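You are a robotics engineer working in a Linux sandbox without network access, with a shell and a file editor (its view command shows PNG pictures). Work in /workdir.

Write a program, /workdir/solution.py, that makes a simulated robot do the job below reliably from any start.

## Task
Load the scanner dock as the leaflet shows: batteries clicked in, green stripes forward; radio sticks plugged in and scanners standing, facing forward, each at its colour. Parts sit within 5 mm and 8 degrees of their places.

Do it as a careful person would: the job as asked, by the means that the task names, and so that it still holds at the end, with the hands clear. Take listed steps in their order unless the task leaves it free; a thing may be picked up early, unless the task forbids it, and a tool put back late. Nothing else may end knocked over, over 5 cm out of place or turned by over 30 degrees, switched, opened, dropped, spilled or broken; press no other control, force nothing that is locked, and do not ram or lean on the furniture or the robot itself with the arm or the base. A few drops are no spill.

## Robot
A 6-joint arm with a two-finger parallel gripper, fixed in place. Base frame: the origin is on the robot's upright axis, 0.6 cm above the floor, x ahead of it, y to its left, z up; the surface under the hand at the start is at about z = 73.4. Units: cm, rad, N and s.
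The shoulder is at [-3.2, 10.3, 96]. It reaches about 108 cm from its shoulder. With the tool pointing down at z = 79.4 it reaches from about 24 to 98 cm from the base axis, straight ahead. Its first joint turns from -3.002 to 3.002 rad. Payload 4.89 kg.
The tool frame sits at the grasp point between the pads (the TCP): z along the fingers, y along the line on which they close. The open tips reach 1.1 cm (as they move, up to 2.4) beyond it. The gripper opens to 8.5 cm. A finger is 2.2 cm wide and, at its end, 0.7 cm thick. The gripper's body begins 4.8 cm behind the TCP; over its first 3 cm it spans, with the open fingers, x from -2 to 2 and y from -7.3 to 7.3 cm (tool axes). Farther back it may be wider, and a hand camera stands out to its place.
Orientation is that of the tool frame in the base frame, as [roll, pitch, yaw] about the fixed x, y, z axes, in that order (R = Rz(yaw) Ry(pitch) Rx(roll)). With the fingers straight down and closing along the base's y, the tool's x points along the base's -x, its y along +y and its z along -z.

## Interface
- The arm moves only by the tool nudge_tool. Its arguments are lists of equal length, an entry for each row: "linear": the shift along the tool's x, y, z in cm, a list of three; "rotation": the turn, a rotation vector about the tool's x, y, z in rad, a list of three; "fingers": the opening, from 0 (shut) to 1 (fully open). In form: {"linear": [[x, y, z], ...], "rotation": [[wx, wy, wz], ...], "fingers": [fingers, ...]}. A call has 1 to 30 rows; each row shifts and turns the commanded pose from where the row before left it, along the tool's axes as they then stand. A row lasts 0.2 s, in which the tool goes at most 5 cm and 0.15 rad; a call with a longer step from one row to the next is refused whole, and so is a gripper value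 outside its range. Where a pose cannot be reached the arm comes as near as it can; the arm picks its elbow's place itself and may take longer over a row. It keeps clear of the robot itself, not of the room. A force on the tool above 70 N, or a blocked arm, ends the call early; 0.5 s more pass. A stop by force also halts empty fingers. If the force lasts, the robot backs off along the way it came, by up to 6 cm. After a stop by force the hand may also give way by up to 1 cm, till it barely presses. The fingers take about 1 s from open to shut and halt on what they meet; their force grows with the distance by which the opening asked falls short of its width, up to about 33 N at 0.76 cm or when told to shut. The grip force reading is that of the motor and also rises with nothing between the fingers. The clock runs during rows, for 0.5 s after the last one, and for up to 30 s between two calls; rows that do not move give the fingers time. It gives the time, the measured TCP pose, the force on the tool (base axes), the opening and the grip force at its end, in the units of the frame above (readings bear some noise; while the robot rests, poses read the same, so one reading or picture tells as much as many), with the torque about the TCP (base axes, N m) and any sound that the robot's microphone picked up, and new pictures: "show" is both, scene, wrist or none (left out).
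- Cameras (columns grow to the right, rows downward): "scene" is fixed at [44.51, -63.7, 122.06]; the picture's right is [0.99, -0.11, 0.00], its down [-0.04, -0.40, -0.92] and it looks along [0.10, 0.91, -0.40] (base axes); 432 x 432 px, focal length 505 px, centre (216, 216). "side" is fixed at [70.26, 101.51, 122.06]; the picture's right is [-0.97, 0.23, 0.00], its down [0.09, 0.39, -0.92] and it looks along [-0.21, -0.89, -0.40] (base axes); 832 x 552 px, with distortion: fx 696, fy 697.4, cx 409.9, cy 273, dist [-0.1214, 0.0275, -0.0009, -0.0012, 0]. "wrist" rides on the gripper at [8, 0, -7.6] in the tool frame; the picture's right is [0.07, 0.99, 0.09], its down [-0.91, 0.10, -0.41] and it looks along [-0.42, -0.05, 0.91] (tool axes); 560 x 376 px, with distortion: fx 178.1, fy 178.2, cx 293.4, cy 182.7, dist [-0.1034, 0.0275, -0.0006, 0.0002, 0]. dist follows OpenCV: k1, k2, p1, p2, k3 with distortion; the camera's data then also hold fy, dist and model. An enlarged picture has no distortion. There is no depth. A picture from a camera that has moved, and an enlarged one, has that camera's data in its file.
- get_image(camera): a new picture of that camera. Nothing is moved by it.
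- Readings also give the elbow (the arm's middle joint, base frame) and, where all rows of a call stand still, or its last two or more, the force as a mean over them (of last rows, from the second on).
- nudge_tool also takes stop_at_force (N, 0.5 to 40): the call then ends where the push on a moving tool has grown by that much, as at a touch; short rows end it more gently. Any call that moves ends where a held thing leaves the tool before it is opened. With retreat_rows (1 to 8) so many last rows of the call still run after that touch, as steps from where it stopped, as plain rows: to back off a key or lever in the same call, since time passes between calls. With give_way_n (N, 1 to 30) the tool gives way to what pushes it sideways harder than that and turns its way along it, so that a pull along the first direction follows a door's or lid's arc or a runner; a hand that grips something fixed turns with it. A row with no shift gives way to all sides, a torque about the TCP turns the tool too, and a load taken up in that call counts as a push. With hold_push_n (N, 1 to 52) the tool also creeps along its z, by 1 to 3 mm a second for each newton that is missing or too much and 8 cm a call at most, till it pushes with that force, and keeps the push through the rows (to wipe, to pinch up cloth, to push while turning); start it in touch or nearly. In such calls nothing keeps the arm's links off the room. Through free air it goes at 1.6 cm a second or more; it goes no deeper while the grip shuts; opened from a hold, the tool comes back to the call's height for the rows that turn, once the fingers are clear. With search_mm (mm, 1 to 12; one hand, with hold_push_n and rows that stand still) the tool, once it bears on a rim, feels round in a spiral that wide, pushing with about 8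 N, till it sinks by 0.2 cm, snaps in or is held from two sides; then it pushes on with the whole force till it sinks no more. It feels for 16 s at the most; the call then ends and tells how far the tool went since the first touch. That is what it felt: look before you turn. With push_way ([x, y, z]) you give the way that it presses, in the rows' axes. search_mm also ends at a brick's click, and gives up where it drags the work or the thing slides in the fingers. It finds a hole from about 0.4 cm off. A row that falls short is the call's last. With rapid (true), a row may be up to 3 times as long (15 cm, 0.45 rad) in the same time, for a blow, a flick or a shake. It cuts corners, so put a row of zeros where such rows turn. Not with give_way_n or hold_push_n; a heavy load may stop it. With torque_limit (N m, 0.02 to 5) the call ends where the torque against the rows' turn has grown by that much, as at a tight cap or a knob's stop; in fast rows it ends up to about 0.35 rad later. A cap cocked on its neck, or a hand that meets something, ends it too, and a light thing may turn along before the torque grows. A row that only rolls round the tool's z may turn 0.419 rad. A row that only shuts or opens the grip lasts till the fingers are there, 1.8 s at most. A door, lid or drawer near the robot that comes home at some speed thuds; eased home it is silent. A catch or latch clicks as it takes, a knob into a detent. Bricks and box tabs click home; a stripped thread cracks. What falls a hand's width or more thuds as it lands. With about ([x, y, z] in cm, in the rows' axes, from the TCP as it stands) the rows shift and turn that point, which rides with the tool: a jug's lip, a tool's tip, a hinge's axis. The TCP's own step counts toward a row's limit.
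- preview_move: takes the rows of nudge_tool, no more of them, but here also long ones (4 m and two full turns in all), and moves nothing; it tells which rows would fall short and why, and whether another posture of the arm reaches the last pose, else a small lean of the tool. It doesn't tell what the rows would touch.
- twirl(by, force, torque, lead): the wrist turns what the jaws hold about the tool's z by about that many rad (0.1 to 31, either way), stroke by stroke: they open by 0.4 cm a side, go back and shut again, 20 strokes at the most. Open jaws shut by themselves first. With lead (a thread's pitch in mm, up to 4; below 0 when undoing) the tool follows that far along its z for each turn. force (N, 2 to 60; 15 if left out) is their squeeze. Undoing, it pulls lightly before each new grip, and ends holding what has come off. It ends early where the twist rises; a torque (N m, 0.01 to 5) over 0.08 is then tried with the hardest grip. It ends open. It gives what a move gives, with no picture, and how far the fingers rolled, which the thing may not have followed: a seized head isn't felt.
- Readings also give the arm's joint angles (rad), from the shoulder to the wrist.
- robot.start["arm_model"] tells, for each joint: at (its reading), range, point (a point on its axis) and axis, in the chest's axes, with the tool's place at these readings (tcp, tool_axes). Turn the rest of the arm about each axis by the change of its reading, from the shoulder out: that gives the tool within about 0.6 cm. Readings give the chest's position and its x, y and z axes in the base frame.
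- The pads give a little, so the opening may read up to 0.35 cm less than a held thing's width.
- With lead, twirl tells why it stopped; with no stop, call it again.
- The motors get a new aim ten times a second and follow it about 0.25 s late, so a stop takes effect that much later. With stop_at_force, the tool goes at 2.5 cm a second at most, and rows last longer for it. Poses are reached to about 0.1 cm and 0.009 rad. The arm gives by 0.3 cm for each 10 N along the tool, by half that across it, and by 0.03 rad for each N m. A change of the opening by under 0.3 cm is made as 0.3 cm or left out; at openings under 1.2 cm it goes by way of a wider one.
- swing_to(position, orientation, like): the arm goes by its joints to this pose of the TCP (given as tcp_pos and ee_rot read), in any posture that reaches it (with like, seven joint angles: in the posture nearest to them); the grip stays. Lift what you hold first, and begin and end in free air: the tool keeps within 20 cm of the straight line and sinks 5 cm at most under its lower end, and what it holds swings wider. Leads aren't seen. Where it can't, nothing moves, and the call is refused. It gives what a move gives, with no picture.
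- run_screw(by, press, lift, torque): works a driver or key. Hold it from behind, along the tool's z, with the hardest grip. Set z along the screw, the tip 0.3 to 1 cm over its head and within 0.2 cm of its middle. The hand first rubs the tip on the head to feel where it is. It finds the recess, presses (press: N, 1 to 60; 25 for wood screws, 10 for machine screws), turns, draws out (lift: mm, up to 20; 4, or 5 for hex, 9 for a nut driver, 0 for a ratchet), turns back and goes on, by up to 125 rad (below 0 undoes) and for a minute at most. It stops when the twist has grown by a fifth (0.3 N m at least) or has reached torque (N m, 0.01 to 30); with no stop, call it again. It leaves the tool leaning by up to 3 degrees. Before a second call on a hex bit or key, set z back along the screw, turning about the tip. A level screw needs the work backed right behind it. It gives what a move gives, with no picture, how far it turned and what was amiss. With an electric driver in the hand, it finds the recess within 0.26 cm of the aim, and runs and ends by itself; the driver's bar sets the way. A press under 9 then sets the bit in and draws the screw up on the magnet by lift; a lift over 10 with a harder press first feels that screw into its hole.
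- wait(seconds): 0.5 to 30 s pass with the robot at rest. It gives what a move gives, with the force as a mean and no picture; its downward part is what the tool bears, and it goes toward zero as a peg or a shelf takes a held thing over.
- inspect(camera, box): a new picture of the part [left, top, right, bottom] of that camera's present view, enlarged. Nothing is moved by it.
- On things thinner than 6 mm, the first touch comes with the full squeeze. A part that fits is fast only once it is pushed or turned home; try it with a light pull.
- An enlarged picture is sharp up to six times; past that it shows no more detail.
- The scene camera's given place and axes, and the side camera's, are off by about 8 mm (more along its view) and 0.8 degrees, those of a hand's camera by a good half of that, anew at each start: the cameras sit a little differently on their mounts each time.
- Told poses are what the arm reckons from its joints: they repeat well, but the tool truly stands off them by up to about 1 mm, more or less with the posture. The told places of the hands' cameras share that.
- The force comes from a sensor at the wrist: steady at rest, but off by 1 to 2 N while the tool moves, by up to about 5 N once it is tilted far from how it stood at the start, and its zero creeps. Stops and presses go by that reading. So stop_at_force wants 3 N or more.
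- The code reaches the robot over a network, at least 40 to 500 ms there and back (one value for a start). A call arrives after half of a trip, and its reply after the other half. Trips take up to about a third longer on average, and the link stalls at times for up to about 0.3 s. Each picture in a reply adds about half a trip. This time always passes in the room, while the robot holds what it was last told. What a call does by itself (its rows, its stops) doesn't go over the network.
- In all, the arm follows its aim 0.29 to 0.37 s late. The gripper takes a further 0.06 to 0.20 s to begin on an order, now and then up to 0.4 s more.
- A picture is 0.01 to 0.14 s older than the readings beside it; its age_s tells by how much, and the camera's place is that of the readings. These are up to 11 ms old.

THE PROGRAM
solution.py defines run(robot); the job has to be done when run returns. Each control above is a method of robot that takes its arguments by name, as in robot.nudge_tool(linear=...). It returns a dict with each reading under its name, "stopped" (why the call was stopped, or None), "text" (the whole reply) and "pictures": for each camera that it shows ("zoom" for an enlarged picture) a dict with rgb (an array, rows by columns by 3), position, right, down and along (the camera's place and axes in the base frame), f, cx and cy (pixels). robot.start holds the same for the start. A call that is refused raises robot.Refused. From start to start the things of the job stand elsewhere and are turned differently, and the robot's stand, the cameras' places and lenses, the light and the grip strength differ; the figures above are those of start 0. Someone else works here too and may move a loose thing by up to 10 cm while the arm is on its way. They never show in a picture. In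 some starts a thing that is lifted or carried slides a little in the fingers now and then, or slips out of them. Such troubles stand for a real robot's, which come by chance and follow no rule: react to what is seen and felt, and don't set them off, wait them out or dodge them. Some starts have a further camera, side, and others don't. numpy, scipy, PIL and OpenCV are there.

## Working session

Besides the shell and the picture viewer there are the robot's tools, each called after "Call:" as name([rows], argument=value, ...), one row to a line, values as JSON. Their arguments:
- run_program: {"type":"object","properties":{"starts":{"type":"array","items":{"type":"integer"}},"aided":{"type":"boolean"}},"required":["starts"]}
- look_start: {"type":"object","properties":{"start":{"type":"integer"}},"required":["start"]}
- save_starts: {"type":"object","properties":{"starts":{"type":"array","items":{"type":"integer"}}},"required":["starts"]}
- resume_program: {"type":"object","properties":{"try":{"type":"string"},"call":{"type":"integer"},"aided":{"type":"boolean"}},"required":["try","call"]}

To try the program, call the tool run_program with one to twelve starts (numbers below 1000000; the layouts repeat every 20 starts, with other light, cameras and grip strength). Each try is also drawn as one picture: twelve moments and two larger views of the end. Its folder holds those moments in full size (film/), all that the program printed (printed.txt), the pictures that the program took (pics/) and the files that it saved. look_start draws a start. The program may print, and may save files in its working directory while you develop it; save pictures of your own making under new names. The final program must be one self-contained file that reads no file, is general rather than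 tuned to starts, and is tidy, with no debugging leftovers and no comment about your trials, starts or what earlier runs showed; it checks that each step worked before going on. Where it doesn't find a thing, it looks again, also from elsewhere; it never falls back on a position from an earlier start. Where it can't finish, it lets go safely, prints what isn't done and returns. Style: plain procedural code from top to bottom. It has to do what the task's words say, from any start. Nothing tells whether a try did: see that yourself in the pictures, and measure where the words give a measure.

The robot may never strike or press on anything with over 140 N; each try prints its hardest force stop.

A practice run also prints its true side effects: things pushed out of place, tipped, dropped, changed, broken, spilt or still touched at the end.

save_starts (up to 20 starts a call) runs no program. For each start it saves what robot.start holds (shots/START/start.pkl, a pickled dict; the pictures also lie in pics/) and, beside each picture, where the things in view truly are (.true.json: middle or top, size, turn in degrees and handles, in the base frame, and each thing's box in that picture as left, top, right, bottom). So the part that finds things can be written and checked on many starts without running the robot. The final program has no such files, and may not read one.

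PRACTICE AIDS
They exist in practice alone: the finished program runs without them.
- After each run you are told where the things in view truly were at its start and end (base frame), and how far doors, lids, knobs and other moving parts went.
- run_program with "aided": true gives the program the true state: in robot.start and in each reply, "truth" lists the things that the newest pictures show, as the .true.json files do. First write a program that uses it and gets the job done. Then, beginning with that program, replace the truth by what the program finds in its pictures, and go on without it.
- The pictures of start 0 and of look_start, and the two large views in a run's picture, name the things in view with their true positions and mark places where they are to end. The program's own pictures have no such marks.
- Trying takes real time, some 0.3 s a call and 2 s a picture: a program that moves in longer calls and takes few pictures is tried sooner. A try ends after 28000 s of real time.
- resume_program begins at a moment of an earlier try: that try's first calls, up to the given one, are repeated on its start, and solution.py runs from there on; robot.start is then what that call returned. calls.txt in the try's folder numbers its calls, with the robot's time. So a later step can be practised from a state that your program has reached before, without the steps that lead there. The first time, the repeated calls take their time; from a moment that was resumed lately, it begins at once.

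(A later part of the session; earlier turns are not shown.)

View /workdir/v.png

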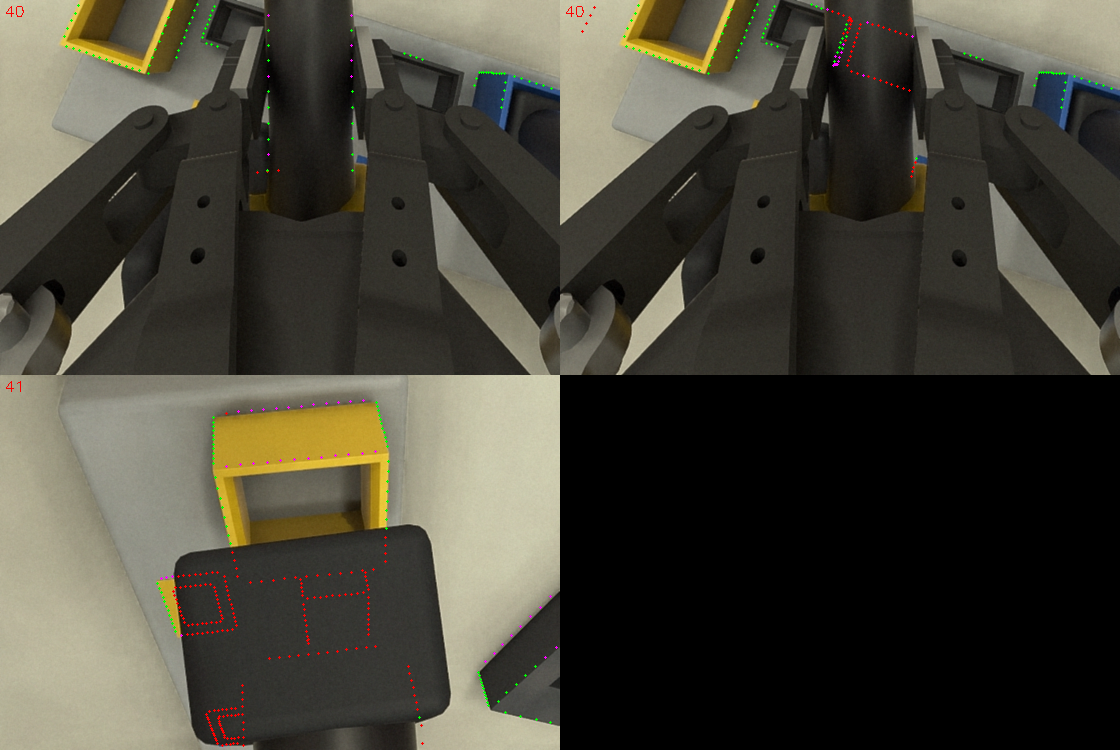

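```bash
cd /workdir && wc -l core.py && sed -n 1,470p core.py
```

```text
1293 core.py
"""Load the scanner dock: three batteries, then two radio sticks, then two scanners.

Things are found by fitting their outlines to pictures from the wrist camera. Poses are 4 x 4
matrices, lengths are in cm. A thing's frame lies in the middle of its foot, and its front is -y.
"""
from itertools import islice, product

import cv2
import numpy as np
from numpy.linalg import inv, norm
from scipy.spatial.transform import Rotation

X, Y, Z = np.eye(3)
DARK, YELLOW, BLUE, GREEN, LIGHT, ANY = range(6)
COLOUR_NAMES = {YELLOW: "yellow", BLUE: "blue"}
ROUGH_TABLE_HEIGHT = 74.0
FULL_OPENING = 8.5
PLATE_BRIGHTNESS = 0.88
FIXTURE_SIZES = {"dock": (32, 13.2, 3.2), "tray": (18, 12, 2.6), "holder": (18, 12, 3.4)}
POCKET_FLOOR = 0.6
POCKETS = {"battery": ("tray", [(-5.4, 3), (0, 3), (5.4, 3)]),
           "stick": ("tray", [(-3.5, -3), (3.5, -3)]),
           "scanner": ("holder", [(-4.8, 0), (4.8, 0)])}
GRIP_POINTS = {"battery": (0, 0, 4.7), "stick": (0, 0, 3.5), "scanner": (0, -1.5, 13.2)}
# For each way to hold a part: its cost, the point between the pads, the axis on which they close, the width.
HOLDS = {"battery": [(0, (0, 0, 4.7), Y, 2.0), (4, (0, 0, 4.7), X, 3.6), (8, (0, 0, 3.3), Z, 6.6)],
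         "stick": [(0, (0, 0, 3.5), Y, 1.1), (4, (0, 0, 3.5), X, 2.0), (8, (0, 0, 2.45), Z, 4.9)],
         "scanner": [(0, (0, -1.5, 12.7), X, 5.4), (8, (0, -0.1, 6.3), (0, 0.993, 0.118), 3.3),
                     (12, (0, 0, 2.0), Y, 4.8)]}
DOCK_FRONT = [(x, -3.2, 3.2) for x in (0, -11, 11)]
RESTING_SLOPES = (0, 20, 90, -90)
LEANING_SLOPES = (40, 60, -20, -40, -60)
DOUBT = 40
SEARCH_STEPS = {"battery": 0.2, "stick": 0.14, "scanner": 0.4}
SEARCH_PATTERN = [(0, 0), (1, 0), (-1, 0), (0, 0), (2, 0), (-2, 0), (0, 0), (0, 2), (0, -2), (0, 0), (3, 0), (-3, 0)]


# ---------------------------------------------------------------- poses

def shift(offset):
    pose = np.eye(4)
    pose[:3, 3] = offset
    return pose


def turn(rotation_vector):
    pose = np.eye(4)
    pose[:3, :3] = Rotation.from_rotvec(rotation_vector).as_matrix()
    return pose


def turn_about(point, rotation_vector):
    return shift(point) @ turn(rotation_vector) @ shift(-np.asarray(point))


def apply(pose, points):
    return np.asarray(points) @ pose[:3, :3].T + pose[:3, 3]


def rotation_of(pose):
    return Rotation.from_matrix(pose[:3, :3]).as_rotvec()


def heading(vector):
    return np.arctan2(vector[1], vector[0])


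def unit(vectors):
    return vectors / (norm(vectors, axis=-1, keepdims=True) + 1e-12)


def swing_between(start, end):
    """The shortest rotation that takes one unit vector to another."""
    return unit(np.cross(start, end)) * np.arccos(np.clip(np.dot(start, end), -1, 1))


def grid(xs, ys, zs):
    return np.stack(np.meshgrid(xs, ys, zs), axis=-1).reshape(-1, 3)


def area_round(centre, radius, step):
    ticks = np.arange(-radius, radius + step / 2, step)
    return centre + grid(ticks, ticks, [0])


def hand_down(yaw, pitch=0.0):
    """The tool pointing down with its camera towards yaw; a negative pitch lowers the camera."""
    return turn(yaw * Z) @ turn(np.pi * X) @ turn(pitch * Y)


# ---------------------------------------------------------------- models of the things

def stations(half_length):
    count = int(np.clip(3 + 5 * half_length, 3, 12))
    return half_length * np.linspace(-0.85, 0.85, count)


def solid(centre, size, colour, radius=0.0):
    """A box with rounded edges. An edge sample holds point, direction, two normals, radius, colour."""
    centre, half, axes = np.array(centre, float), np.array(size) / 2, np.eye(3)
    core, edges = half - radius, []
    for axis, sign_a, sign_b in product(range(3), (-1, 1), (-1, 1)):
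        a, b = sign_a * axes[axis - 2], sign_b * axes[axis - 1]
        for along in stations(core[axis]):
            edges.append([*(centre + (a + b) * core + along * axes[axis]), *axes[axis], *a, *b, radius, colour])
    return {"centre": centre, "half": half, "radius": radius, "colour": colour, "edges": np.array(edges)}


def post(centre, size, radius, slant):
    """A dark round post that slants forward within a box of that size."""
    across, back, up = turn(slant * X)[:3, :3].T
    edges = [[*(centre + along * up), *up, *(a * across), *(b * back), radius, DARK]
             for a, b, along in product((-1, 1), (-1, 1), stations(size[2] / 2))]
    return dict(solid(centre, size, DARK, radius), edges=np.array(edges))


def mark(centre, size, colour, normal):
    """Edge samples of a flat rectangle on a face."""
    half, axes, edges = np.array(size) / 2, np.eye(3), []
    first, second = np.flatnonzero(half)
    for (axis, other), sign in product([(first, second), (second, first)], (-1, 1)):
        outward = sign * axes[other]
        for along in stations(half[axis]):
            edges.append([*(centre + outward * half + along * axes[axis]), *axes[axis], *normal, *outward, 0, colour])
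    return np.array(edges)


def shapes_of(kind, colour):
    """The solids and marks of a kind of thing; the first solid is its main body."""
    if kind == "battery":
        return [solid((0, 0, 3.3), (3.6, 2, 6.6), DARK, 0.23)], [mark((0, -1.01, 5.26), (3, 0, 1.75), GREEN, -Y)]
    if kind == "stick":
        return ([solid((0, 0, 2.9), (2, 1.1, 4), colour, 0.25), solid((0, 0, 0.45), (1.2, 0.45, 0.9), ANY, 0.1)],
                [mark((0, 0.565 * side, 4.03), (1.6, 0, 0.74), ANY, side * Y) for side in (-1, 1)])
    if kind == "scanner":
        return ([solid((0, -1.93, 13.5), (5.4, 9, 4.6), colour, 1.5), solid((0, -6, 13.5), (5.6, 1.4, 4.8), DARK, 0.6),
                 solid((0, 0, 1.8), (4, 4.8, 3.6), DARK, 0.6), post((0, -0.2, 7.4), (3.4, 3.8, 7.6), 1.62, 0.125)],
                [mark((0, -6.72, 13.5), (4, 0, 2.4), ANY, -Y), mark((0, 0.17, 15.86), (1.6, 0.6, 0), ANY, Z)])
    size = FIXTURE_SIZES[kind]
    if kind != "dock":
        return [solid((0, 0, size[2] / 2), size, DARK)], []
    solids, marks = [dict(solid((0, 0, size[2] / 2), size, LIGHT, 0.6), edges=np.zeros((0, 14)))], []
    for side, tint in ((-1, YELLOW), (1, BLUE)):
        solids.append(solid((12.4 * side, 2.2, 4.9), (5.35, 6.15, 3.4), tint))
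        marks.append(mark((5.5 * side, -3.6, 3.23), (4, 3.2, 0), tint, Z))
        marks.append(mark((5.5 * side, -3.6, 3.23), (2.6, 2, 0), LIGHT, Z))
    for x in (-5.4, 0, 5.4):
        solids.append(solid((x, 3.2, 4.5), (4.6, 3.02, 2.6), DARK))
        marks.append(mark((x, 1.67, 4.39), (2.4, 0, 0.87), GREEN, -Y))
    return solids, marks


def new_thing(name, kind, colour=DARK, pose=np.eye(4), stands_in=None):
    solids, marks = shapes_of(kind, colour)
    boxes = np.array([[s["centre"] - s["half"], s["centre"] + s["half"]] for s in solids])
    insets = np.array([[[inset], [-inset]] for inset in (0.02 + 0.45 * s["radius"] for s in solids)])
    return {"name": name, "kind": kind, "colour": colour, "pose": pose, "stands_in": stands_in,
            "solids": solids, "marks": marks, "boxes": boxes, "opaque": boxes + insets}


def hand_boxes(opening):
    """Opposite corners, in the tool frame, of boxes around fingers, links, body, camera and wrist."""
    tip, inner = finger_reach(opening), opening / 2
    finger = [[(-1.1, inner, tip - 3.8), (1.1, inner + 0.75, tip)],
              [(-0.8, inner + 0.7, tip - 4.0), (0.8, inner + 1.5, tip - 0.5)],
              [(-2, inner, tip - 5.5), (2, inner + 2.6, tip - 3.5)],
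              [(-2, inner, -9), (2, min(inner + 4.2, 7.3), tip - 5.5)]]
    body = [[(-2, -4, -7.8), (2, 4, -4.8)], [(-6.2, -3.9, -19), (3.9, 3.9, -7.6)],
            [(6.3, -2, -11.5), (11, 2, -7.7)], [(-6, -6, -30), (6, 6, -19)]]
    return np.concatenate([finger, np.multiply(finger, (1, -1, 1)), body])


def finger_reach(opening):
    return np.interp(opening, (0, 2, 5.4, 7, FULL_OPENING), (2.4, 2.35, 2.0, 1.6, 1.1))


def box_points(boxes, count=2):
    """A grid of points through each of the boxes."""
    shares = grid(*[np.linspace(0, 1, count)] * 3)
    return (boxes[:, :1] + shares * (boxes[:, 1:] - boxes[:, :1])).reshape(-1, 3)


def middle(thing):
    return apply(thing["pose"], thing["solids"][0]["centre"])


def resting(part, attitude, spot):
    """The pose in which a part with that attitude rests on the spot."""
    corners = apply(attitude, box_points(part["boxes"]))
    return shift(spot - np.append(corners[:, :2].mean(axis=0), corners[:, 2].min())) @ attitude


def lying(face, slope=0.0):
    """The attitude of a part on one of its four sides, its top end raised by the slope."""
    return turn((np.pi / 2 - slope) * X) @ turn(face * np.pi / 2 * Z)


def contents(job, fixture):
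    return [thing for thing in job["things"].values() if thing["stands_in"] == fixture["name"]]


def others(job, part):
    return [thing for thing in job["things"].values() if not part or thing["name"] != part["name"]]


def inside(things, points, margin):
    """Which of the points lie within the margin of one of the things."""
    found = np.zeros(len(points), bool)
    for thing in things:
        x, y, z = apply(inv(thing["pose"]), points).T
        for low, high in thing["boxes"] + [[-margin], [margin]]:
            found |= (low[0] < x) & (x < high[0]) & (low[1] < y) & (y < high[1]) & (low[2] < z) & (z < high[2])
    return found


def set_pose(job, thing, pose):
    """Note a thing's new pose; what stands in it goes along."""
    change = pose @ inv(thing["pose"])
    for moved in [thing, *contents(job, thing)]:
        moved["pose"] = change @ moved["pose"]


# ---------------------------------------------------------------- moving the arm

def tool_pose(reading):
    pose = shift(reading["tcp_pos"])
    pose[:3, :3] = Rotation.from_euler("xyz", reading["ee_rot"]).as_matrix()
    return pose


def arm_dimensions(start):
    model = start["arm_model"]
    point, axis = np.array(model["point"]), np.array(model["axis"])
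    return {"base": point[0] + start["chest position"],
            "offset": (point[5] - point[0]) @ axis[1],
            "span": sum(norm(np.cross(point[b] - point[a], axis[1])) for a, b in ((1, 3), (3, 4))),
            "wrist": abs((point[6] - point[5]) @ axis[5]),
            "hand": (model["tcp"] - point[5]) @ axis[6]}


def posture(job, pose):
    """For a tool pose: how far the arm could still stretch, the last joint's angle, the sideways lean."""
    arm, rot = job["arm"], pose[:3, :3]
    wrist = pose[:3, 3] - arm["hand"] * rot[:, 2] - arm["base"]
    swing = heading(wrist) - np.arcsin(min(arm["offset"] / norm(wrist[:2]), 1))
    across = turn(swing * Z)[:3, 1]
    link = unit(np.cross(rot[:, 2], across))
    spare = arm["span"] - norm(np.cross(wrist - arm["wrist"] * link, across))
    return spare, np.arctan2(link @ rot[:, 1], -link @ rot[:, 0]), abs(rot[:, 2] @ across)


def cramped(job, pose):
    """Whether the arm would meet the robot's own body."""
    return posture(job, pose)[0] > 50 or norm(pose[:2, 3]) < 38


def reachable(job, pose):
    spare, roll, lean = posture(job, pose)
    return spare > 1.0 and abs(roll) < 2.88 and lean < 0.9 and not cramped(job, pose)


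def within_reach(job, pose):
    """The pose, shifted towards the robot or away from it as far as the arm demands."""
    outward = unit(pose[:3, 3] * (1, 1, 0))
    for _ in range(60):
        if posture(job, pose)[0] > 1.0 and not cramped(job, pose):
            break
        pose = shift((0.5 if cramped(job, pose) else -0.5) * outward) @ pose
    return pose


def run_rows(job, poses, **options):
    """Take the tool through the poses, one row each, and keep track of what it holds.

    Rows count from the pose last commanded, the aim, about which the measured pose scatters a little.
    """
    steps = [inv(a) @ b for a, b in zip([job["aim"], *poses], poses)]
    reply = job["robot"].nudge_tool(linear=[step[:3, 3].round(6).tolist() for step in steps],
                                    rotation=[rotation_of(step).round(6).tolist() for step in steps],
                                    fingers=[job["opening"] / FULL_OPENING] * len(steps), **options)
    job["tool"], job["width"] = tool_pose(reply), reply["width"]
    miss = (poses[-1] - job["tool"])[:3, 3]
    job["aim"] = job["tool"] if reply["stopped"] or norm(miss) > 0.15 else shift(0.6 * miss) @ job["tool"]
    part = job["held"]
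    if part:
        part["pose"] = job["tool"] @ part["in_hand"]
        part["clicked"] |= any(sound in str(reply.get("heard")) for sound in ("snap", "click"))
        if reply["width"] < part["gripped_width"] - 0.4 or "left the tool" in (reply["stopped"] or ""):
            job["held"] = None
            raise RuntimeError("it slipped out of the fingers")
    return reply


def line(job, start, goal, pace):
    """Poses along a straight line, turning the way round that the last joint allows."""
    yaw, goal_yaw = heading(start[:3, 1]), heading(goal[:3, 1])
    lean = turn(-yaw * Z) @ turn(rotation_of(start))
    tipping = rotation_of(inv(lean) @ turn(-goal_yaw * Z) @ goal)
    spin = goal_yaw - yaw
    spin -= 2 * np.pi * np.round((spin + posture(job, goal)[1] - posture(job, start)[1]) / (2 * np.pi))
    way = goal[:3, 3] - start[:3, 3]
    count = int(max(norm(way) / pace, (abs(spin) + norm(tipping)) / 0.13)) + 1
    return [shift(start[:3, 3] + share * way) @ turn((yaw + share * spin) * Z) @ lean @ turn(share * tipping)
            for share in np.arange(1, count + 1) / count]


def move(job, goal, pace=4.0):
    """Go straight to the goal through free air."""
    for _ in range(6):
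        poses = line(job, job["aim"], goal, pace)
        reply = run_rows(job, poses[:30])
        if reply["stopped"]:
            raise RuntimeError("the arm was " + reply["stopped"])
        if len(poses) <= 30 and norm(job["tool"][:3, 3] - goal[:3, 3]) < 0.5:
            return
    raise RuntimeError("the arm did not reach its goal")


def feel_towards(job, goal, force, pace=0.5):
    """Go slowly to the goal; tell whether something was touched on the way."""
    pace = max(pace, norm((goal - job["tool"])[:3, 3]) / 29)
    return bool(run_rows(job, line(job, job["aim"], goal, pace), stop_at_force=force)["stopped"])


def set_fingers(job, opening):
    job["opening"] = opening
    run_rows(job, [job["aim"]] * 2)


def hang(job, pose):
    """How far the hand and its load reach below the TCP."""
    points = box_points(hand_boxes(job["width"]))
    if job["held"]:
        points = np.vstack([points, apply(job["held"]["in_hand"], box_points(job["held"]["boxes"]))])
    return max(2.4, -(points @ pose[2, :3]).min())


def skyline(job, start, end):
    """The height of the tallest thing near the way between two points."""
    way, top = np.linspace(start[:2], end[:2], 20), job["table"]
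    for thing in others(job, job["held"]):
        points = apply(thing["pose"], box_points(thing["boxes"], 3))
        near = norm(points[:, None, :2] - way, axis=2).min(axis=1) < 13
        top = points[near, 2].max(initial=top)
    return top


def overhang(job, pose):
    """How far the hand reaches into the space behind the row of things, where the leaflet leans."""
    if not job["leaflet"]:
        return 0.0
    foot, normal = job["leaflet"]
    return max(0.0, ((apply(pose, box_points(hand_boxes(4.0)[4:])) - foot) @ normal).max())


def collides(job, pose, openings, margin, part=None):
    """Whether the hand at this pose would come within the margin of the table or of any thing but the part."""
    points = apply(pose, np.vstack([box_points(hand_boxes(opening), 5) for opening in openings]))
    return points[:, 2].min() < job["table"] + margin or inside(others(job, part), points, margin).any()


def travel(job, goal):
    """Rise above all that is in the way, cross over with the hand upright, and come down to the goal."""
    start = job["tool"]
    upright = [shift(pose[:3, 3]) @ hand_down(heading(pose[:3, 1]) + np.pi / 2) for pose in (start, goal)]
    stops = [start, goal] if norm(rotation_of(inv(start) @ goal)) < 0.3 else [start, *upright, goal]
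    nearest = min(line(job, *upright, 4.0), key=lambda pose: norm(pose[:2, 3]))
    if cramped(job, nearest):
        stops = [start, upright[0], nearest, upright[1], goal]
    height = skyline(job, start[:3, 3], goal[:3, 3]) + 2.5 + max(hang(job, pose) for pose in stops)
    for pose in stops:
        stop = within_reach(job, shift(max(height - pose[2, 3], 0) * Z) @ pose)
        change = inv(job["tool"]) @ stop
        if norm(change[:3, 3]) > 0.5 or norm(rotation_of(change)) > 0.05:
            move(job, stop)
    if norm(job["tool"][:3, 3] - goal[:3, 3]) > 0.2:
        move(job, goal)


# ---------------------------------------------------------------- pictures

def camera_pose(picture):
    pose = shift(picture["position"])
    axes = np.column_stack([picture["right"], picture["down"], picture["along"]])
    pose[:3, :3] = Rotation.from_matrix(axes).as_matrix()
    return pose


def white_of(rgb):
    """The colour of the pale table, against which all other colours are judged."""
    pixels = rgb.reshape(-1, 3).astype(np.float32)
    level = pixels.min(axis=1)
    low, high = np.percentile(level, (70, 92))
    return np.median(pixels[(level >= low) & (level <= high)], axis=0)


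def ramp(values, zero, one):
    return np.clip((values - zero) / (one - zero), 0, 1)


def colour_maps(image):
    """How well each pixel fits each of the colours, from 0 to 1."""
    red, green, blue = np.moveaxis(image, 2, 0)
    level = image.max(axis=2) + 0.05
    maps = np.ones((ANY + 1, *level.shape), np.float32)
    maps[YELLOW] = ramp((np.minimum(red, 1.2 * green) - blue) / level, 0.2, 0.35)
    maps[BLUE] = ramp((blue - np.maximum(red, green)) / level, 0.14, 0.25)
    maps[GREEN] = ramp((green - np.maximum(red, blue)) / level, 0.08, 0.18)
    maps[DARK] = ramp(level, 0.8, 0.6) * ramp(np.ptp(image, axis=2) / level, 0.36, 0.22) * (1 - maps[GREEN])
    maps[LIGHT] = 1 - maps[:LIGHT].max(axis=0)
    return maps


def develop(job, picture):
    """Turn an enlarged wrist picture into a view that things can be fitted to."""
    image = cv2.GaussianBlur(picture["rgb"].astype(np.float32), (0, 0), 0.8) / job["white"]
    return {"image": image, "colours": colour_maps(cv2.GaussianBlur(image, (0, 0), 0.8)),
            "grain": np.median(norm(image[:, 2:] - image[:, :-2], axis=2)),
            "camera": camera_pose(picture), "f": picture["f"],
            "centre": np.array([picture["cx"], picture["cy"]]) - 0.5,
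            "tool": job["tool"], "width": job["width"]}


def look(job, point, radius):
    """A view of what lies within about that radius of the point."""
    lens = job["lens"]
    seen = apply(inv(job["tool"] @ job["mount"]), point)
    ray = seen[:2] / seen[2]
    k1, k2 = lens.get("dist", (0, 0))[:2]
    pixel = ray * (1 + k1 * (ray @ ray) + k2 * (ray @ ray) ** 2) * lens["f"] + (lens["cx"], lens["cy"])
    size = np.array(lens["rgb"].shape[1::-1])
    half = size * np.clip(radius / seen[2] * lens["f"] / size[1], 0.09, 0.45)
    pixel = np.clip(pixel, half, size - half)
    box = np.concatenate([pixel - half, pixel + half]).round().astype(int).tolist()
    return develop(job, job["robot"].inspect(camera="wrist", box=box)["pictures"]["zoom"])


def vantage(job, point, yaws, height, pitches=(0, -0.3, -0.6)):
    """A free tool pose at least that far above the point, from which the camera sees it past the fingers."""
    yaws = [*yaws, heading(job["arm"]["base"] - point)]
    height += hang(job, hand_down(0)) if job["held"] else 0
    for rise, pitch, yaw in product((height, height + 6, max(height, 24)), pitches, yaws):
        pose = shift(point) @ hand_down(yaw, pitch) @ shift((0.25 * rise - 6, 0, -rise))
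        if reachable(job, pose) and overhang(job, pose) < 2 and not collides(job, pose, [job["opening"]], 2):
            break
    return within_reach(job, pose)


def look_from(job, pose, point, radius):
    travel(job, pose)
    return look(job, point, radius)


# ---------------------------------------------------------------- fitting models to views

def project(job, view, points):
    seen = apply(inv(view["camera"] @ job["mount_error"]), points)
    return seen[..., :2] / np.maximum(seen[..., 2:], 0.1) * view["f"] + view["centre"]


def read(image, pixels):
    index = np.clip(np.rint(pixels).astype(int), 0, np.array(image.shape[1::-1]) - 1)
    return image[index[..., 1], index[..., 0]]


def read_colour(view, pixels, colours):
    index = np.clip(np.rint(pixels).astype(int), 0, np.array(view["image"].shape[1::-1]) - 1)
    return view["colours"][colours, index[..., 1], index[..., 0]]
```

```bash
cd /workdir && sed -n 470,930p core.py
```

```text
def in_picture(view, pixels):
    return ((pixels > 3) & (pixels < np.array(view["image"].shape[1::-1]) - 4)).all(axis=-1)


def hidden(points, eye, pose, boxes, up_to=1.0):
    """Which of the points have one of the boxes in their line of sight, up to that share of the way to the eye."""
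    back = inv(pose)
    points = apply(back, points)[:, None, None]
    shares = (boxes - points) / (apply(back, eye) - points + 1e-9)
    enter, leave = shares.min(axis=2).max(axis=2), shares.max(axis=2).min(axis=2)
    return (np.minimum(leave, up_to) > np.maximum(enter, 0)).any(axis=1)


def outline(thing, eye, soft_edges):
    """Points on the edges of a thing that face the eye: place, direction, outward way and colour within."""
    rot, eye = thing["pose"][:3, :3], apply(inv(thing["pose"]), eye)
    edges = np.vstack([s["edges"] for s in thing["solids"]] + thing["marks"])
    flat = np.arange(len(edges)) >= sum(len(s["edges"]) for s in thing["solids"])
    point, along, a, b, radius = edges[:, :3], edges[:, 3:6], edges[:, 6:9], edges[:, 9:12], edges[:, 12]
    over_a, over_b = ((eye - point) * a).sum(axis=1), ((eye - point) * b).sum(axis=1)
    sees_a, sees_b = over_a > radius, over_b > radius
    graze = np.arccos(np.minimum(radius / np.hypot(over_a, over_b), 1))
    angle = np.where(sees_a & sees_b, np.pi / 4, np.arctan2(over_b, over_a) + np.where(sees_a, graze, -graze))
    angle = np.where(flat, np.pi / 2, angle)[:, None]
    outward = np.cos(angle) * a + np.sin(angle) * b
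    shown = np.where(soft_edges | (radius == 0), sees_a | sees_b, sees_a ^ sees_b)
    shown = np.where(flat, over_a > 0.2 * norm(eye - point, axis=1), shown)
    point = apply(thing["pose"], point + radius[:, None] * outward)
    return np.column_stack([point, along @ rot.T, outward @ rot.T, edges[:, 13]])[shown]


def visible_edges(job, view, group, soft_edges=False):
    """The outline of a group of things, less what is hidden: points, their normals in the picture, colours."""
    eye = (view["camera"] @ job["mount_error"])[:3, 3]
    edges = np.vstack([outline(thing, eye, soft_edges) for thing in group])
    edges = edges[in_picture(view, project(job, view, edges[:, :3]))]
    edges = edges[~hidden(edges[:, :3], eye, view["tool"], hand_boxes(view["width"] + 0.1), up_to=0.8)]
    if job["held"] and job["held"]["name"] != group[0]["name"]:
        edges = edges[~hidden(edges[:, :3], eye, job["held"]["pose"], job["held"]["boxes"])]
    for thing in {**job["things"], **{thing["name"]: thing for thing in group}}.values():
        edges = edges[~hidden(edges[:, :3], eye, thing["pose"], thing["opaque"])]
    pixels = project(job, view, edges[:, :3])
    normals = unit(project(job, view, edges[:, :3] + 0.01 * edges[:, 3:6]) - pixels)[:, ::-1] * (1, -1)
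    outward = project(job, view, edges[:, :3] + 0.01 * edges[:, 6:9]) - pixels
    normals[(normals * outward).sum(axis=1) < 0] *= -1
    return edges[:, :3], normals, edges[:, 9].astype(int)


def edge_gaps(job, view, thing, reach):
    """Points of a thing's outline, their normals, and how many pixels off the pictured edge lies (or nan)."""
    points, normals, colours = visible_edges(job, view, [thing])
    if not len(points):
        return points, normals, np.zeros(0)
    reach = max(3, round(reach * view["f"] / norm(points.mean(axis=0) - view["camera"][:3, 3])))
    steps = np.arange(-reach - 3, reach + 3.1, 0.5)
    comb = project(job, view, points)[:, None] + steps[:, None] * normals[:, None]
    sideways = normals[:, None, ::-1] * (1, -1)
    profile = np.mean([cv2.remap(view["image"], (comb + k * sideways).astype(np.float32), None, cv2.INTER_LINEAR,
                                 borderMode=cv2.BORDER_REPLICATE) for k in (-3, -1.5, 0, 1.5, 3)], axis=0)
    slope = norm(profile[:, 7:-3] - profile[:, 3:-7], axis=2)
    before, here, after = slope[:, :-2], slope[:, 1:-1], slope[:, 2:]
    fit = read_colour(view, comb, colours[:, None])
    inner, outer, steps = fit[:, :-12], fit[:, 12:], steps[6:-6]
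    peak = (here >= before) & (here > after) & (here > max(1.5 * view["grain"], 0.02)) & (inner > 0.4)
    merit = peak * np.sqrt(here) * inner * (1 - 0.6 * outer) * np.exp(-(steps / reach) ** 2)
    best = np.arange(len(points)), merit.argmax(axis=1)
    bend = np.minimum(before[best] - 2 * here[best] + after[best], -1e-6)
    gaps = steps[best[1]] + 0.25 * (before[best] - after[best]) / bend
    return points, normals, np.where(merit[best] > 0, gaps, np.nan)


def support(job, thing, views, doubt=4):
    """The share of a thing's outline that the views bear out; the doubt counts against a thing barely in sight."""
    gaps = np.concatenate([edge_gaps(job, view, thing, 0)[2] for view in views])
    return (np.abs(gaps) < 1.6).sum() / (len(gaps) + doubt)


def edge_equations(job, view, thing, reach):
    """How each gap shrinks as the thing moves (own axes) and as the camera moves, and the gaps."""
    points, normals, gaps = edge_gaps(job, view, thing, reach)
    found = ~np.isnan(gaps)
    points, normals, gaps = points[found], normals[found], gaps[found]
    camera = view["camera"] @ job["mount_error"]
    seen = apply(inv(camera), points)
    scale = view["f"] / seen[:, 2:]
    pull = np.column_stack([normals, -(normals * seen[:, :2]).sum(axis=1) / seen[:, 2]]) * scale
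    own_pull = pull @ camera[:3, :3].T @ thing["pose"][:3, :3]
    lever = (points - middle(thing)) @ thing["pose"][:3, :3]
    return np.column_stack([own_pull, np.cross(lever, own_pull), -pull, -np.cross(seen, pull), gaps, scale])


def refine(job, thing, views, spread, reach=0.4, mount_spread=(1e-6,) * 6):
    """Fit a thing's pose to the views. The spread says how far it may shift and turn along its own axes."""
    stiffness = 1 / np.square([*spread, *mount_spread])
    pivot, moved = thing["solids"][0]["centre"], np.zeros(12)
    for reach in np.geomspace(reach, 0.06, 7):
        table = np.vstack([edge_equations(job, view, thing, reach) for view in views])
        slopes, gaps, tolerance = table[:, :12], table[:, 12], np.maximum(0.3 * reach * table[:, 13], 0.7)
        step = np.zeros(12)
        for _ in range(8):
            weighted = slopes.T / (1 + ((gaps - slopes @ step) / tolerance) ** 2) / tolerance ** 2
            step = np.linalg.solve(weighted @ slopes + np.diag(stiffness), weighted @ gaps - stiffness * moved)
        moved += step
        set_pose(job, thing, thing["pose"] @ shift(step[:3]) @ turn_about(pivot, step[3:6]))
        job["mount_error"] = job["mount_error"] @ shift(step[6:9]) @ turn(step[9:])
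    return support(job, thing, views)


def rough_scores(job, group, views, offsets, slack, doubt=8):
    """How well the views match the group when it is shifted by each offset, give or take the slack."""
    total, count = np.zeros(len(offsets)), doubt
    for view in views:
        points, normals, colours = visible_edges(job, view, group, soft_edges=True)
        margin = normals * max(1.5, slack * view["f"] / norm(middle(group[0]) - view["camera"][:3, 3]))
        pixels = project(job, view, points + offsets[:, None])
        inner, outer = read(view["image"], pixels - margin), read(view["image"], pixels + margin)
        contrast = ramp(norm(inner - outer, axis=2) / (norm(inner, axis=2) + 0.1), 0.03, 0.25)
        total += (contrast * read_colour(view, pixels - margin, colours)).sum(axis=1)
        count += len(points)
    return total / count


def unmarked(thing):
    """The thing without the marks whose side is not known beforehand."""
    return dict(thing, marks=[]) if thing["kind"] == "battery" else dict(thing)


def placed(group, change):
    return [dict(thing, pose=change @ thing["pose"]) for thing in group]


def detect(job, group, views, spots, step):
    """Slide and spin a group of things over the spots; give the best matches as (score, change of pose)."""
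    probes = [(apply(thing["pose"], s["centre"]), s["colour"], s["half"].min())
              for thing in group for s in thing["solids"][:1 if thing["kind"] in POCKETS else None]
              if s["colour"] < GREEN]
    probes.sort(key=lambda probe: -probe[1])
    pivot, centre = probes[0][0], spots.mean(axis=0)
    masks = [(point, view, colour_mask(view, colour, size, centre)) for point, colour, size in probes for view in views]
    spots = spots * (1, 1, 0) + pivot[2] * Z
    corners = np.vstack([apply(thing["pose"], box_points(thing["boxes"])) for thing in group])
    turns = int(np.clip(4 * norm((corners - pivot)[:, :2], axis=1).max() / step, 16, 200))
    matches = []
    for yaw in np.linspace(0, 2 * np.pi, turns, endpoint=False):
        spin, left = turn(yaw * Z) @ shift(-pivot), spots
        for point, view, mask in masks:
            left = left[read(mask, project(job, view, left + apply(spin, point))) > 0]
        tiles = np.round((left - centre)[:, :2] / 8) @ (1, 1000)
        for tile in np.unique(tiles):
            near = left[tiles == tile]
            seed = near.mean(axis=0)
            scores = rough_scores(job, placed(group, shift(seed) @ spin), views, near - seed, 0.7 * step, DOUBT)
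            matches.append((scores.max(), shift(near[scores.argmax()]) @ spin))
    return sorted(matches, key=lambda match: -match[0])


def colour_mask(view, colour, size, place):
    """Where the view shows the colour, with gaps of about that size filled in. Parts may cover what is dark."""
    width = 2 * int(1.5 * size * view["f"] / norm(place - view["camera"][:3, 3])) + 1
    mask = (view["colours"][[DARK, YELLOW, BLUE] if colour == DARK else [colour]].max(axis=0) > 0.5).astype(np.uint8)
    mask = cv2.morphologyEx(mask, cv2.MORPH_CLOSE, np.ones((width, width), np.uint8))
    return np.pad(mask[1:-1, 1:-1], 1)


# ---------------------------------------------------------------- finding the dock, tray and holder

FLAT_ON_TABLE = (1, 1, 0.002, 0.0002, 0.0002, 0.1)
NEAR_THE_TABLE = (1, 1, 0.05, 0.0002, 0.0002, 0.1)
AT_ANY_HEIGHT = (1, 1, 2, 0.0002, 0.0002, 0.1)
FREE = (0.3, 0.3, 0.3, 0.1, 0.1, 0.1)


def stocked(job, kind):
    """The ways in which a fixture may be filled, each as a group of things."""
    if kind in job["things"]:
        fixture = job["things"][kind]
        return [[fixture, *contents(job, fixture)], [fixture]]
    fixture, groups = new_thing(kind, kind, pose=shift(job["table"] * Z)), []
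    for colours in ((YELLOW, BLUE), (BLUE, YELLOW))[:1 if kind == "dock" else 2]:
        group = [fixture]
        for part_kind, (home, pockets) in POCKETS.items():
            for number, pocket in enumerate(pockets if home == kind else []):
                colour = DARK if part_kind == "battery" else colours[number]
                name = f"{COLOUR_NAMES[colour]} {part_kind}" if colour != DARK else f"battery {number + 1}"
                group.append(new_thing(name, part_kind, colour, fixture["pose"] @ shift((*pocket, POCKET_FLOOR)), kind))
        groups.append(group)
    return groups


def match_fixture(job, kind, view, centre, radius):
    """The fixture and its contents as they stand in the view, or None. A known one cannot have gone far."""
    known = job["things"].get(kind)
    spots = area_round(middle(known), 28 if kind == "dock" else 18, 0.5) if known else area_round(centre, radius, 0.5)
    matches = [(score, change, group) for group in stocked(job, kind)
               for score, change in detect(job, list(map(unmarked, group)), [view], spots, 0.5)
               if not known or norm(rotation_of(change)) < 1.5]
    score, change, group = max(matches, key=lambda match: match[0], default=(0, None, None))
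    if score < 0.35:
        return None
    group = placed(group, change)
    things = [thing for thing in job["things"].values() if thing["stands_in"] != kind] + group
    trial_job = dict(job, things={thing["name"]: thing for thing in things})
    share = refine(trial_job, group[0], [view], FLAT_ON_TABLE if job["calibrated"] else AT_ANY_HEIGHT, 1.0)
    return group if share > 0.5 else None


def remeasure(job, fixture, views, reach=0.4):
    """Fit a fixture near its noted pose. Tell whether it is still there, as far as the views can show."""
    if sum(len(visible_edges(job, view, [fixture])[0]) for view in views) < 50:
        return True
    trial = dict(fixture, name="trial")
    trial_job = dict(job, things={**job["things"], fixture["name"]: trial})
    found = refine(trial_job, trial, views, NEAR_THE_TABLE, reach) > 0.55
    if found:
        set_pose(job, fixture, trial["pose"])
    return found


def find_fixture(job, kind, view, centre):
    """If a fixture shows in a wide view, make sure of it from above, and note it with its contents."""
    group = match_fixture(job, kind, view, centre, 40)
    if group:
        centre = np.mean([middle(thing) for thing in group], axis=0)
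        view = look_from(job, vantage(job, centre, [], 26, pitches=(-0.3, -0.6)), centre, 15)
        group = match_fixture(job, kind, view, centre, 20)
    if group and kind in job["things"]:
        set_pose(job, job["things"][kind], group[0]["pose"])
    elif group:
        job["things"].update((thing["name"], thing) for thing in group)
    return bool(group)


def survey(job, kinds):
    """Look over the table from high up, from one place after another. Tell whether these fixtures were found."""
    base, missing = job["arm"]["base"] * (1, 1, 0), list(kinds)
    known = job["things"].get(kinds[0], job["things"].get("dock"))
    first = heading((known["pose"] if known else job["tool"])[:3, 3] - base)
    for radius, swing in product((74, 62), (0, -0.4, 0.4, -0.8, 0.8, -1.2, 1.2, -1.6, 1.6)):
        bearing = np.clip(first, -1.1, 1.1) + swing
        if abs(bearing) < 1.25:
            centre = base + apply(turn(bearing * Z), (radius, 0, job["table"]))
            pose = vantage(job, centre, [bearing + np.pi], 38, pitches=[(54 - radius) / 60])
            view = look_from(job, pose, centre, 25)
            missing = [kind for kind in missing if not find_fixture(job, kind, view, centre)]
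            if not missing:
                return True
    return False


def calibrate(job):
    """View the dock from several sides to learn the table's height, the light and how the camera truly sits."""
    dock = job["things"]["dock"]
    centre = apply(dock["pose"], (0, 0, 4))
    yaw = heading(job["arm"]["base"] - centre)
    views = [look_from(job, vantage(job, centre, [yaw + swing], height, pitches=[pitch]), centre, 11)
             for swing, height, pitch in ((0, 28, 0), (1.5, 15, 0), (0, 15, -0.5), (0, 12, 0), (-1.7, 15, 0))]
    for reach in (1.2, 0.3):
        refine(job, dock, views, AT_ANY_HEIGHT, reach, mount_spread=(0.5, 0.5, 0.5, 0.01, 0.01, 0.01))
    if min(support(job, dock, [view]) for view in views) > 0.5:
        plate = np.vstack([read(view["image"], project(job, view, apply(dock["pose"], DOCK_FRONT))) for view in views])
        job["white"] = job["white"] * np.median(plate.max(axis=1)) / PLATE_BRIGHTNESS
        job["table"], job["calibrated"] = dock["pose"][2, 3], True
    else:
        job["mount_error"] = np.eye(4)


def find_everything(job):
    for _ in range(3):
        if not survey(job, ["dock"]):
            raise LookupError("could not find the dock")
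        calibrate(job)
        if job["calibrated"]:
            break
        job["things"].clear()
    else:
        raise RuntimeError("the views of the dock do not agree")
    if not survey(job, ["tray", "holder"]):
        raise LookupError("could not find the holders with the parts")
    dock, tray, holder = (job["things"][kind]["pose"][:3, 3] for kind in FIXTURE_SIZES)
    behind = unit(np.cross(holder - tray, Z))
    behind *= np.sign(behind @ (dock - job["arm"]["base"]))
    job["leaflet"] = (dock + 10 * behind, unit(behind - 0.5 * Z))


# ---------------------------------------------------------------- finding a part

def nearby_matches(job, part, views, pivot, rotations, offsets, slack):
    """For each rotation about the pivot, the part at the offset that matches the views best; best first."""
    matches = []
    for rotation in rotations:
        swing = turn_about(apply(part["pose"], pivot), rotation)
        scores = rough_scores(job, placed([part], swing), views, offsets, slack)
        scores -= 0.02 * norm(offsets, axis=1) + 0.2 * norm(rotation)
        matches.append((scores.max(), *placed([part], shift(offsets[scores.argmax()]) @ swing)))
    return [thing for _, thing in sorted(matches, key=lambda match: -match[0])]


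def best_fit(job, trials, views, spread, reach):
    """Refine each trial pose of a part; give the best one's support and that trial."""
    fits = [(refine(job, trial, views, spread, reach), trial) for trial in trials]
    return max(fits, key=lambda fit: fit[0], default=(0, None))


def fit_level(job, part, views):
    """Fit the part as resting squarely on the face that it is nearest to resting on."""
    axis = np.abs(part["pose"][2, :3]).argmax()
    up = part["pose"][:3, axis] * np.sign(part["pose"][2, axis])
    trials = placed([part], turn_about(middle(part), swing_between(up, Z)))
    return best_fit(job, trials, views, (0.3, 0.3, 0.3, *(0.015 + 0.1 * np.eye(3)[axis])), 0.4)


def fit_part(job, part, views):
    """Fit a part near its noted pose, or leaning there, and settle which way round it is."""
    ticks, leans = np.linspace(-0.8, 0.8, 9), np.linspace(-0.36, 0.36, 7)
    near = nearby_matches(job, unmarked(part), views, 0 * Z, [0 * Z], grid(ticks, ticks, [0]), 0.15)
    share, trial = fit_level(job, near[0], views)
    if share < 0.75:
        offsets = grid(1.5 * ticks, 1.5 * ticks, np.arange(-0.6, 2.8, 0.3))
        near += nearby_matches(job, unmarked(part), views, 0 * Z, grid(leans, leans, [0]), offsets, 0.25)[:6]
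        leaning_share, leaning = best_fit(job, near, views, FREE, 0.6)
        if leaning_share > share + 0.1:
            share, trial = leaning_share - 0.1, leaning
    if share < 0.5 or support(job, trial, views, DOUBT) < 0.3 or not vacant(job, part, trial["pose"]):
        return False
    flips = {"battery": (0 * Z, Z, X, Y), "stick": (0 * Z, X), "scanner": (0 * Z, Y)}[part["kind"]]
    turned = [dict(part, pose=trial["pose"] @ turn_about(part["solids"][0]["centre"], np.pi * axis)) for axis in flips]
    evidence = stripe_share if part["kind"] == "battery" else support
    part["pose"] = max(turned, key=lambda thing: evidence(job, thing, views) + 0.05 * (thing is turned[0]))["pose"]
    part["front_known"] = part["kind"] != "battery" or stripe_share(job, part, views) > 0.4
    if part["kind"] == "battery" and part["front_known"]:
        refine(job, part, views, (0.1, 0.1, 0.1, 0.01, 0.01, 0.01), 0.15)
    return True


def stripe_share(job, battery, views):
    """How much of a battery's stripe shows green in the best of the views."""
    shares = []
    for view in views:
        points, normals, colours = visible_edges(job, view, [battery])
        pixels = (project(job, view, points) - 3 * normals)[colours == GREEN]
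        shares.append(read_colour(view, pixels, GREEN).sum() / len(battery["marks"][0]))
    return max(shares)


def look_from_two_sides(job, point, aside, height, radius):
    inward = heading(job["arm"]["base"] - point)
    yaws = sorted(heading(aside) + np.array([-np.pi, np.pi]) / 2, key=lambda yaw: -np.cos(yaw - inward))
    return [look_from(job, vantage(job, point + way * aside, yaws, height), point, radius) for way in (-1, 1)]


def crosswise(job, point):
    """The level direction across the line from the robot to the point."""
    return unit(np.cross(Z, point - job["arm"]["base"]))


def examine(job, part):
    """View a part closely from two sides and measure its pose. Tell whether it is there."""
    pose = part["pose"]
    standing = pose[2, 2] > 0.8
    point = apply(pose, GRIP_POINTS[part["kind"]] if standing else part["boxes"].reshape(-1, 3).mean(axis=0))
    if part["kind"] == "scanner":
        views = look_from_two_sides(job, point, 5 * crosswise(job, point), *((11, 7) if standing else (16, 10)))
    else:
        faces = pose[:3, 1] if abs(pose[2, 1]) < 0.7 else crosswise(job, point)
        views = look_from_two_sides(job, point, 9 * unit(faces * (1, 1, 0)), 9, 5)
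    return fit_part(job, part, views)


def without_known_edges(job, part, view):
    """The view with nothing dark on the fingers or along other dark things' edges, lest these pass for the part."""
    keep = np.ones(view["image"].shape[:2], np.float32)
    points, _, edge_colours = visible_edges(job, view, others(job, part))
    for pixel in project(job, view, points[edge_colours == DARK]):
        cv2.circle(keep, pixel.round().astype(int).tolist(), 4, 0, -1)
    for box in hand_boxes(view["width"])[[0, 1, 2, 4, 5, 6]] + [[-0.3], [0.3]]:
        corners = project(job, view, apply(view["tool"], box_points(box[None])))
        cv2.fillConvexPoly(keep, cv2.convexHull(corners.astype(np.int32)), 0)
    colours = view["colours"].copy()
    colours[DARK] *= keep
    return dict(view, colours=colours)


def distinct(trials):
    """The trial poses of a part, less those that fill much the same space as an earlier one."""
    spaces = []
    for trial in trials:
        corners = apply(trial["pose"], box_points(trial["boxes"]))
        if all(norm(corners[:, None] - space, axis=2).min(axis=1).max() > 1.2 for space in spaces):
            spaces.append(corners)
            yield trial


def match_fallen(job, part, views, centre, slopes, least_share):
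    """The likeliest poses of the part as it lies or leans at one of these slopes on the table or on a fixture."""
    step, faces = {"battery": (0.4, 2), "stick": (0.3, 2), "scanner": (0.7, 4)}[part["kind"]]
    spots = area_round(centre, 24, step)
    fixtures = [job["things"][kind] for kind in FIXTURE_SIZES]
    floors = [(0, spots[~inside(fixtures, spots, -1)])]
    floors += [(FIXTURE_SIZES[fixture["kind"]][2], spots[inside([fixture], spots, 0)]) for fixture in fixtures]
    matches = []
    for face, slope, (floor, area) in product(range(faces), np.radians(slopes), floors):
        if part["kind"] == "scanner":
            area = spots
        if len(area):
            group = [dict(unmarked(part), pose=resting(part, lying(face, slope), (job["table"] + floor) * Z))]
            matches += [(score, *placed(group, change)) for score, change in detect(job, group, views, area, step)]
    trials = (trial for _, trial in sorted(matches, key=lambda match: -match[0]) if vacant(job, part, trial["pose"]))
    fits = []
    for trial in islice(distinct(trials), 25):
        refine(job, trial, views, FREE, 1.5 * step)
        if vacant(job, part, trial["pose"]):
            fits.append((support(job, trial, views, DOUBT), trial))
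    fits.sort(key=lambda fit: -fit[0])
    return list(distinct(trial for share, trial in fits if share > least_share))[:3]


def vacant(job, part, pose):
    """Whether there is room for the part at that pose."""
    things, points = others(job, part), apply(pose, box_points(part["opaque"], 5))
    buried = points[:, 2].min() < job["table"] - 0.8 or inside(things, [middle(dict(part, pose=pose))], -0.5)[0]
    return not buried and not inside([thing for thing in things if thing["kind"] in POCKETS], points, -0.3).any()


def search_centres(job, last, spacing):
    """The place where a part was last known to be, then places all round it that the arm can look at."""
    outward = unit((last - job["arm"]["base"]) * (1, 1, 0))
    ring = [last + apply(turn(angle * Z), spacing * outward) for angle in np.radians((180, 120, -120, 60, -60, 0))]
    return [last] + [centre for centre in ring if 30 < norm(centre[:2]) < 105]


def recognise(job, part, views, centre, slopes, least_share):
    """Look closely at whatever resembles the part in two wide views. Tell whether it is the part."""
    for trial in match_fallen(job, part, views, centre, slopes, least_share):
        part["pose"], part["stands_in"] = trial["pose"], None
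        if examine(job, part):
            return True
    return False


def find_part(job, part):
    """Measure a part where it was left; else find its fixture anew; else search all round, clear matches first."""
    if examine(job, part) or (part["stands_in"] and survey(job, [part["stands_in"]]) and examine(job, part)):
        return
    spacing, height = (27, 40) if part["kind"] == "scanner" else (18, 30)
    looks = []
    for centre in search_centres(job, np.append(middle(part)[:2], job["table"] + 1.3), spacing):
        views = look_from_two_sides(job, centre, 10 * crosswise(job, centre), height, 0.7 * height)
        for kind in FIXTURE_SIZES:
            remeasure(job, job["things"][kind], views, reach=1.2)
        looks.append(([without_known_edges(job, part, view) for view in views], centre))
        if recognise(job, part, *looks[-1], RESTING_SLOPES, 0.5):
            return
    if not any(recognise(job, part, *seen, RESTING_SLOPES + LEANING_SLOPES, 0.35) for seen in looks):
        raise LookupError("could not find the " + part["name"])


# ---------------------------------------------------------------- choosing a grip

def grips(part):
    """Ways to hold a part: cost, the tool's pose in the part's frame, and the width between the pads."""
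```

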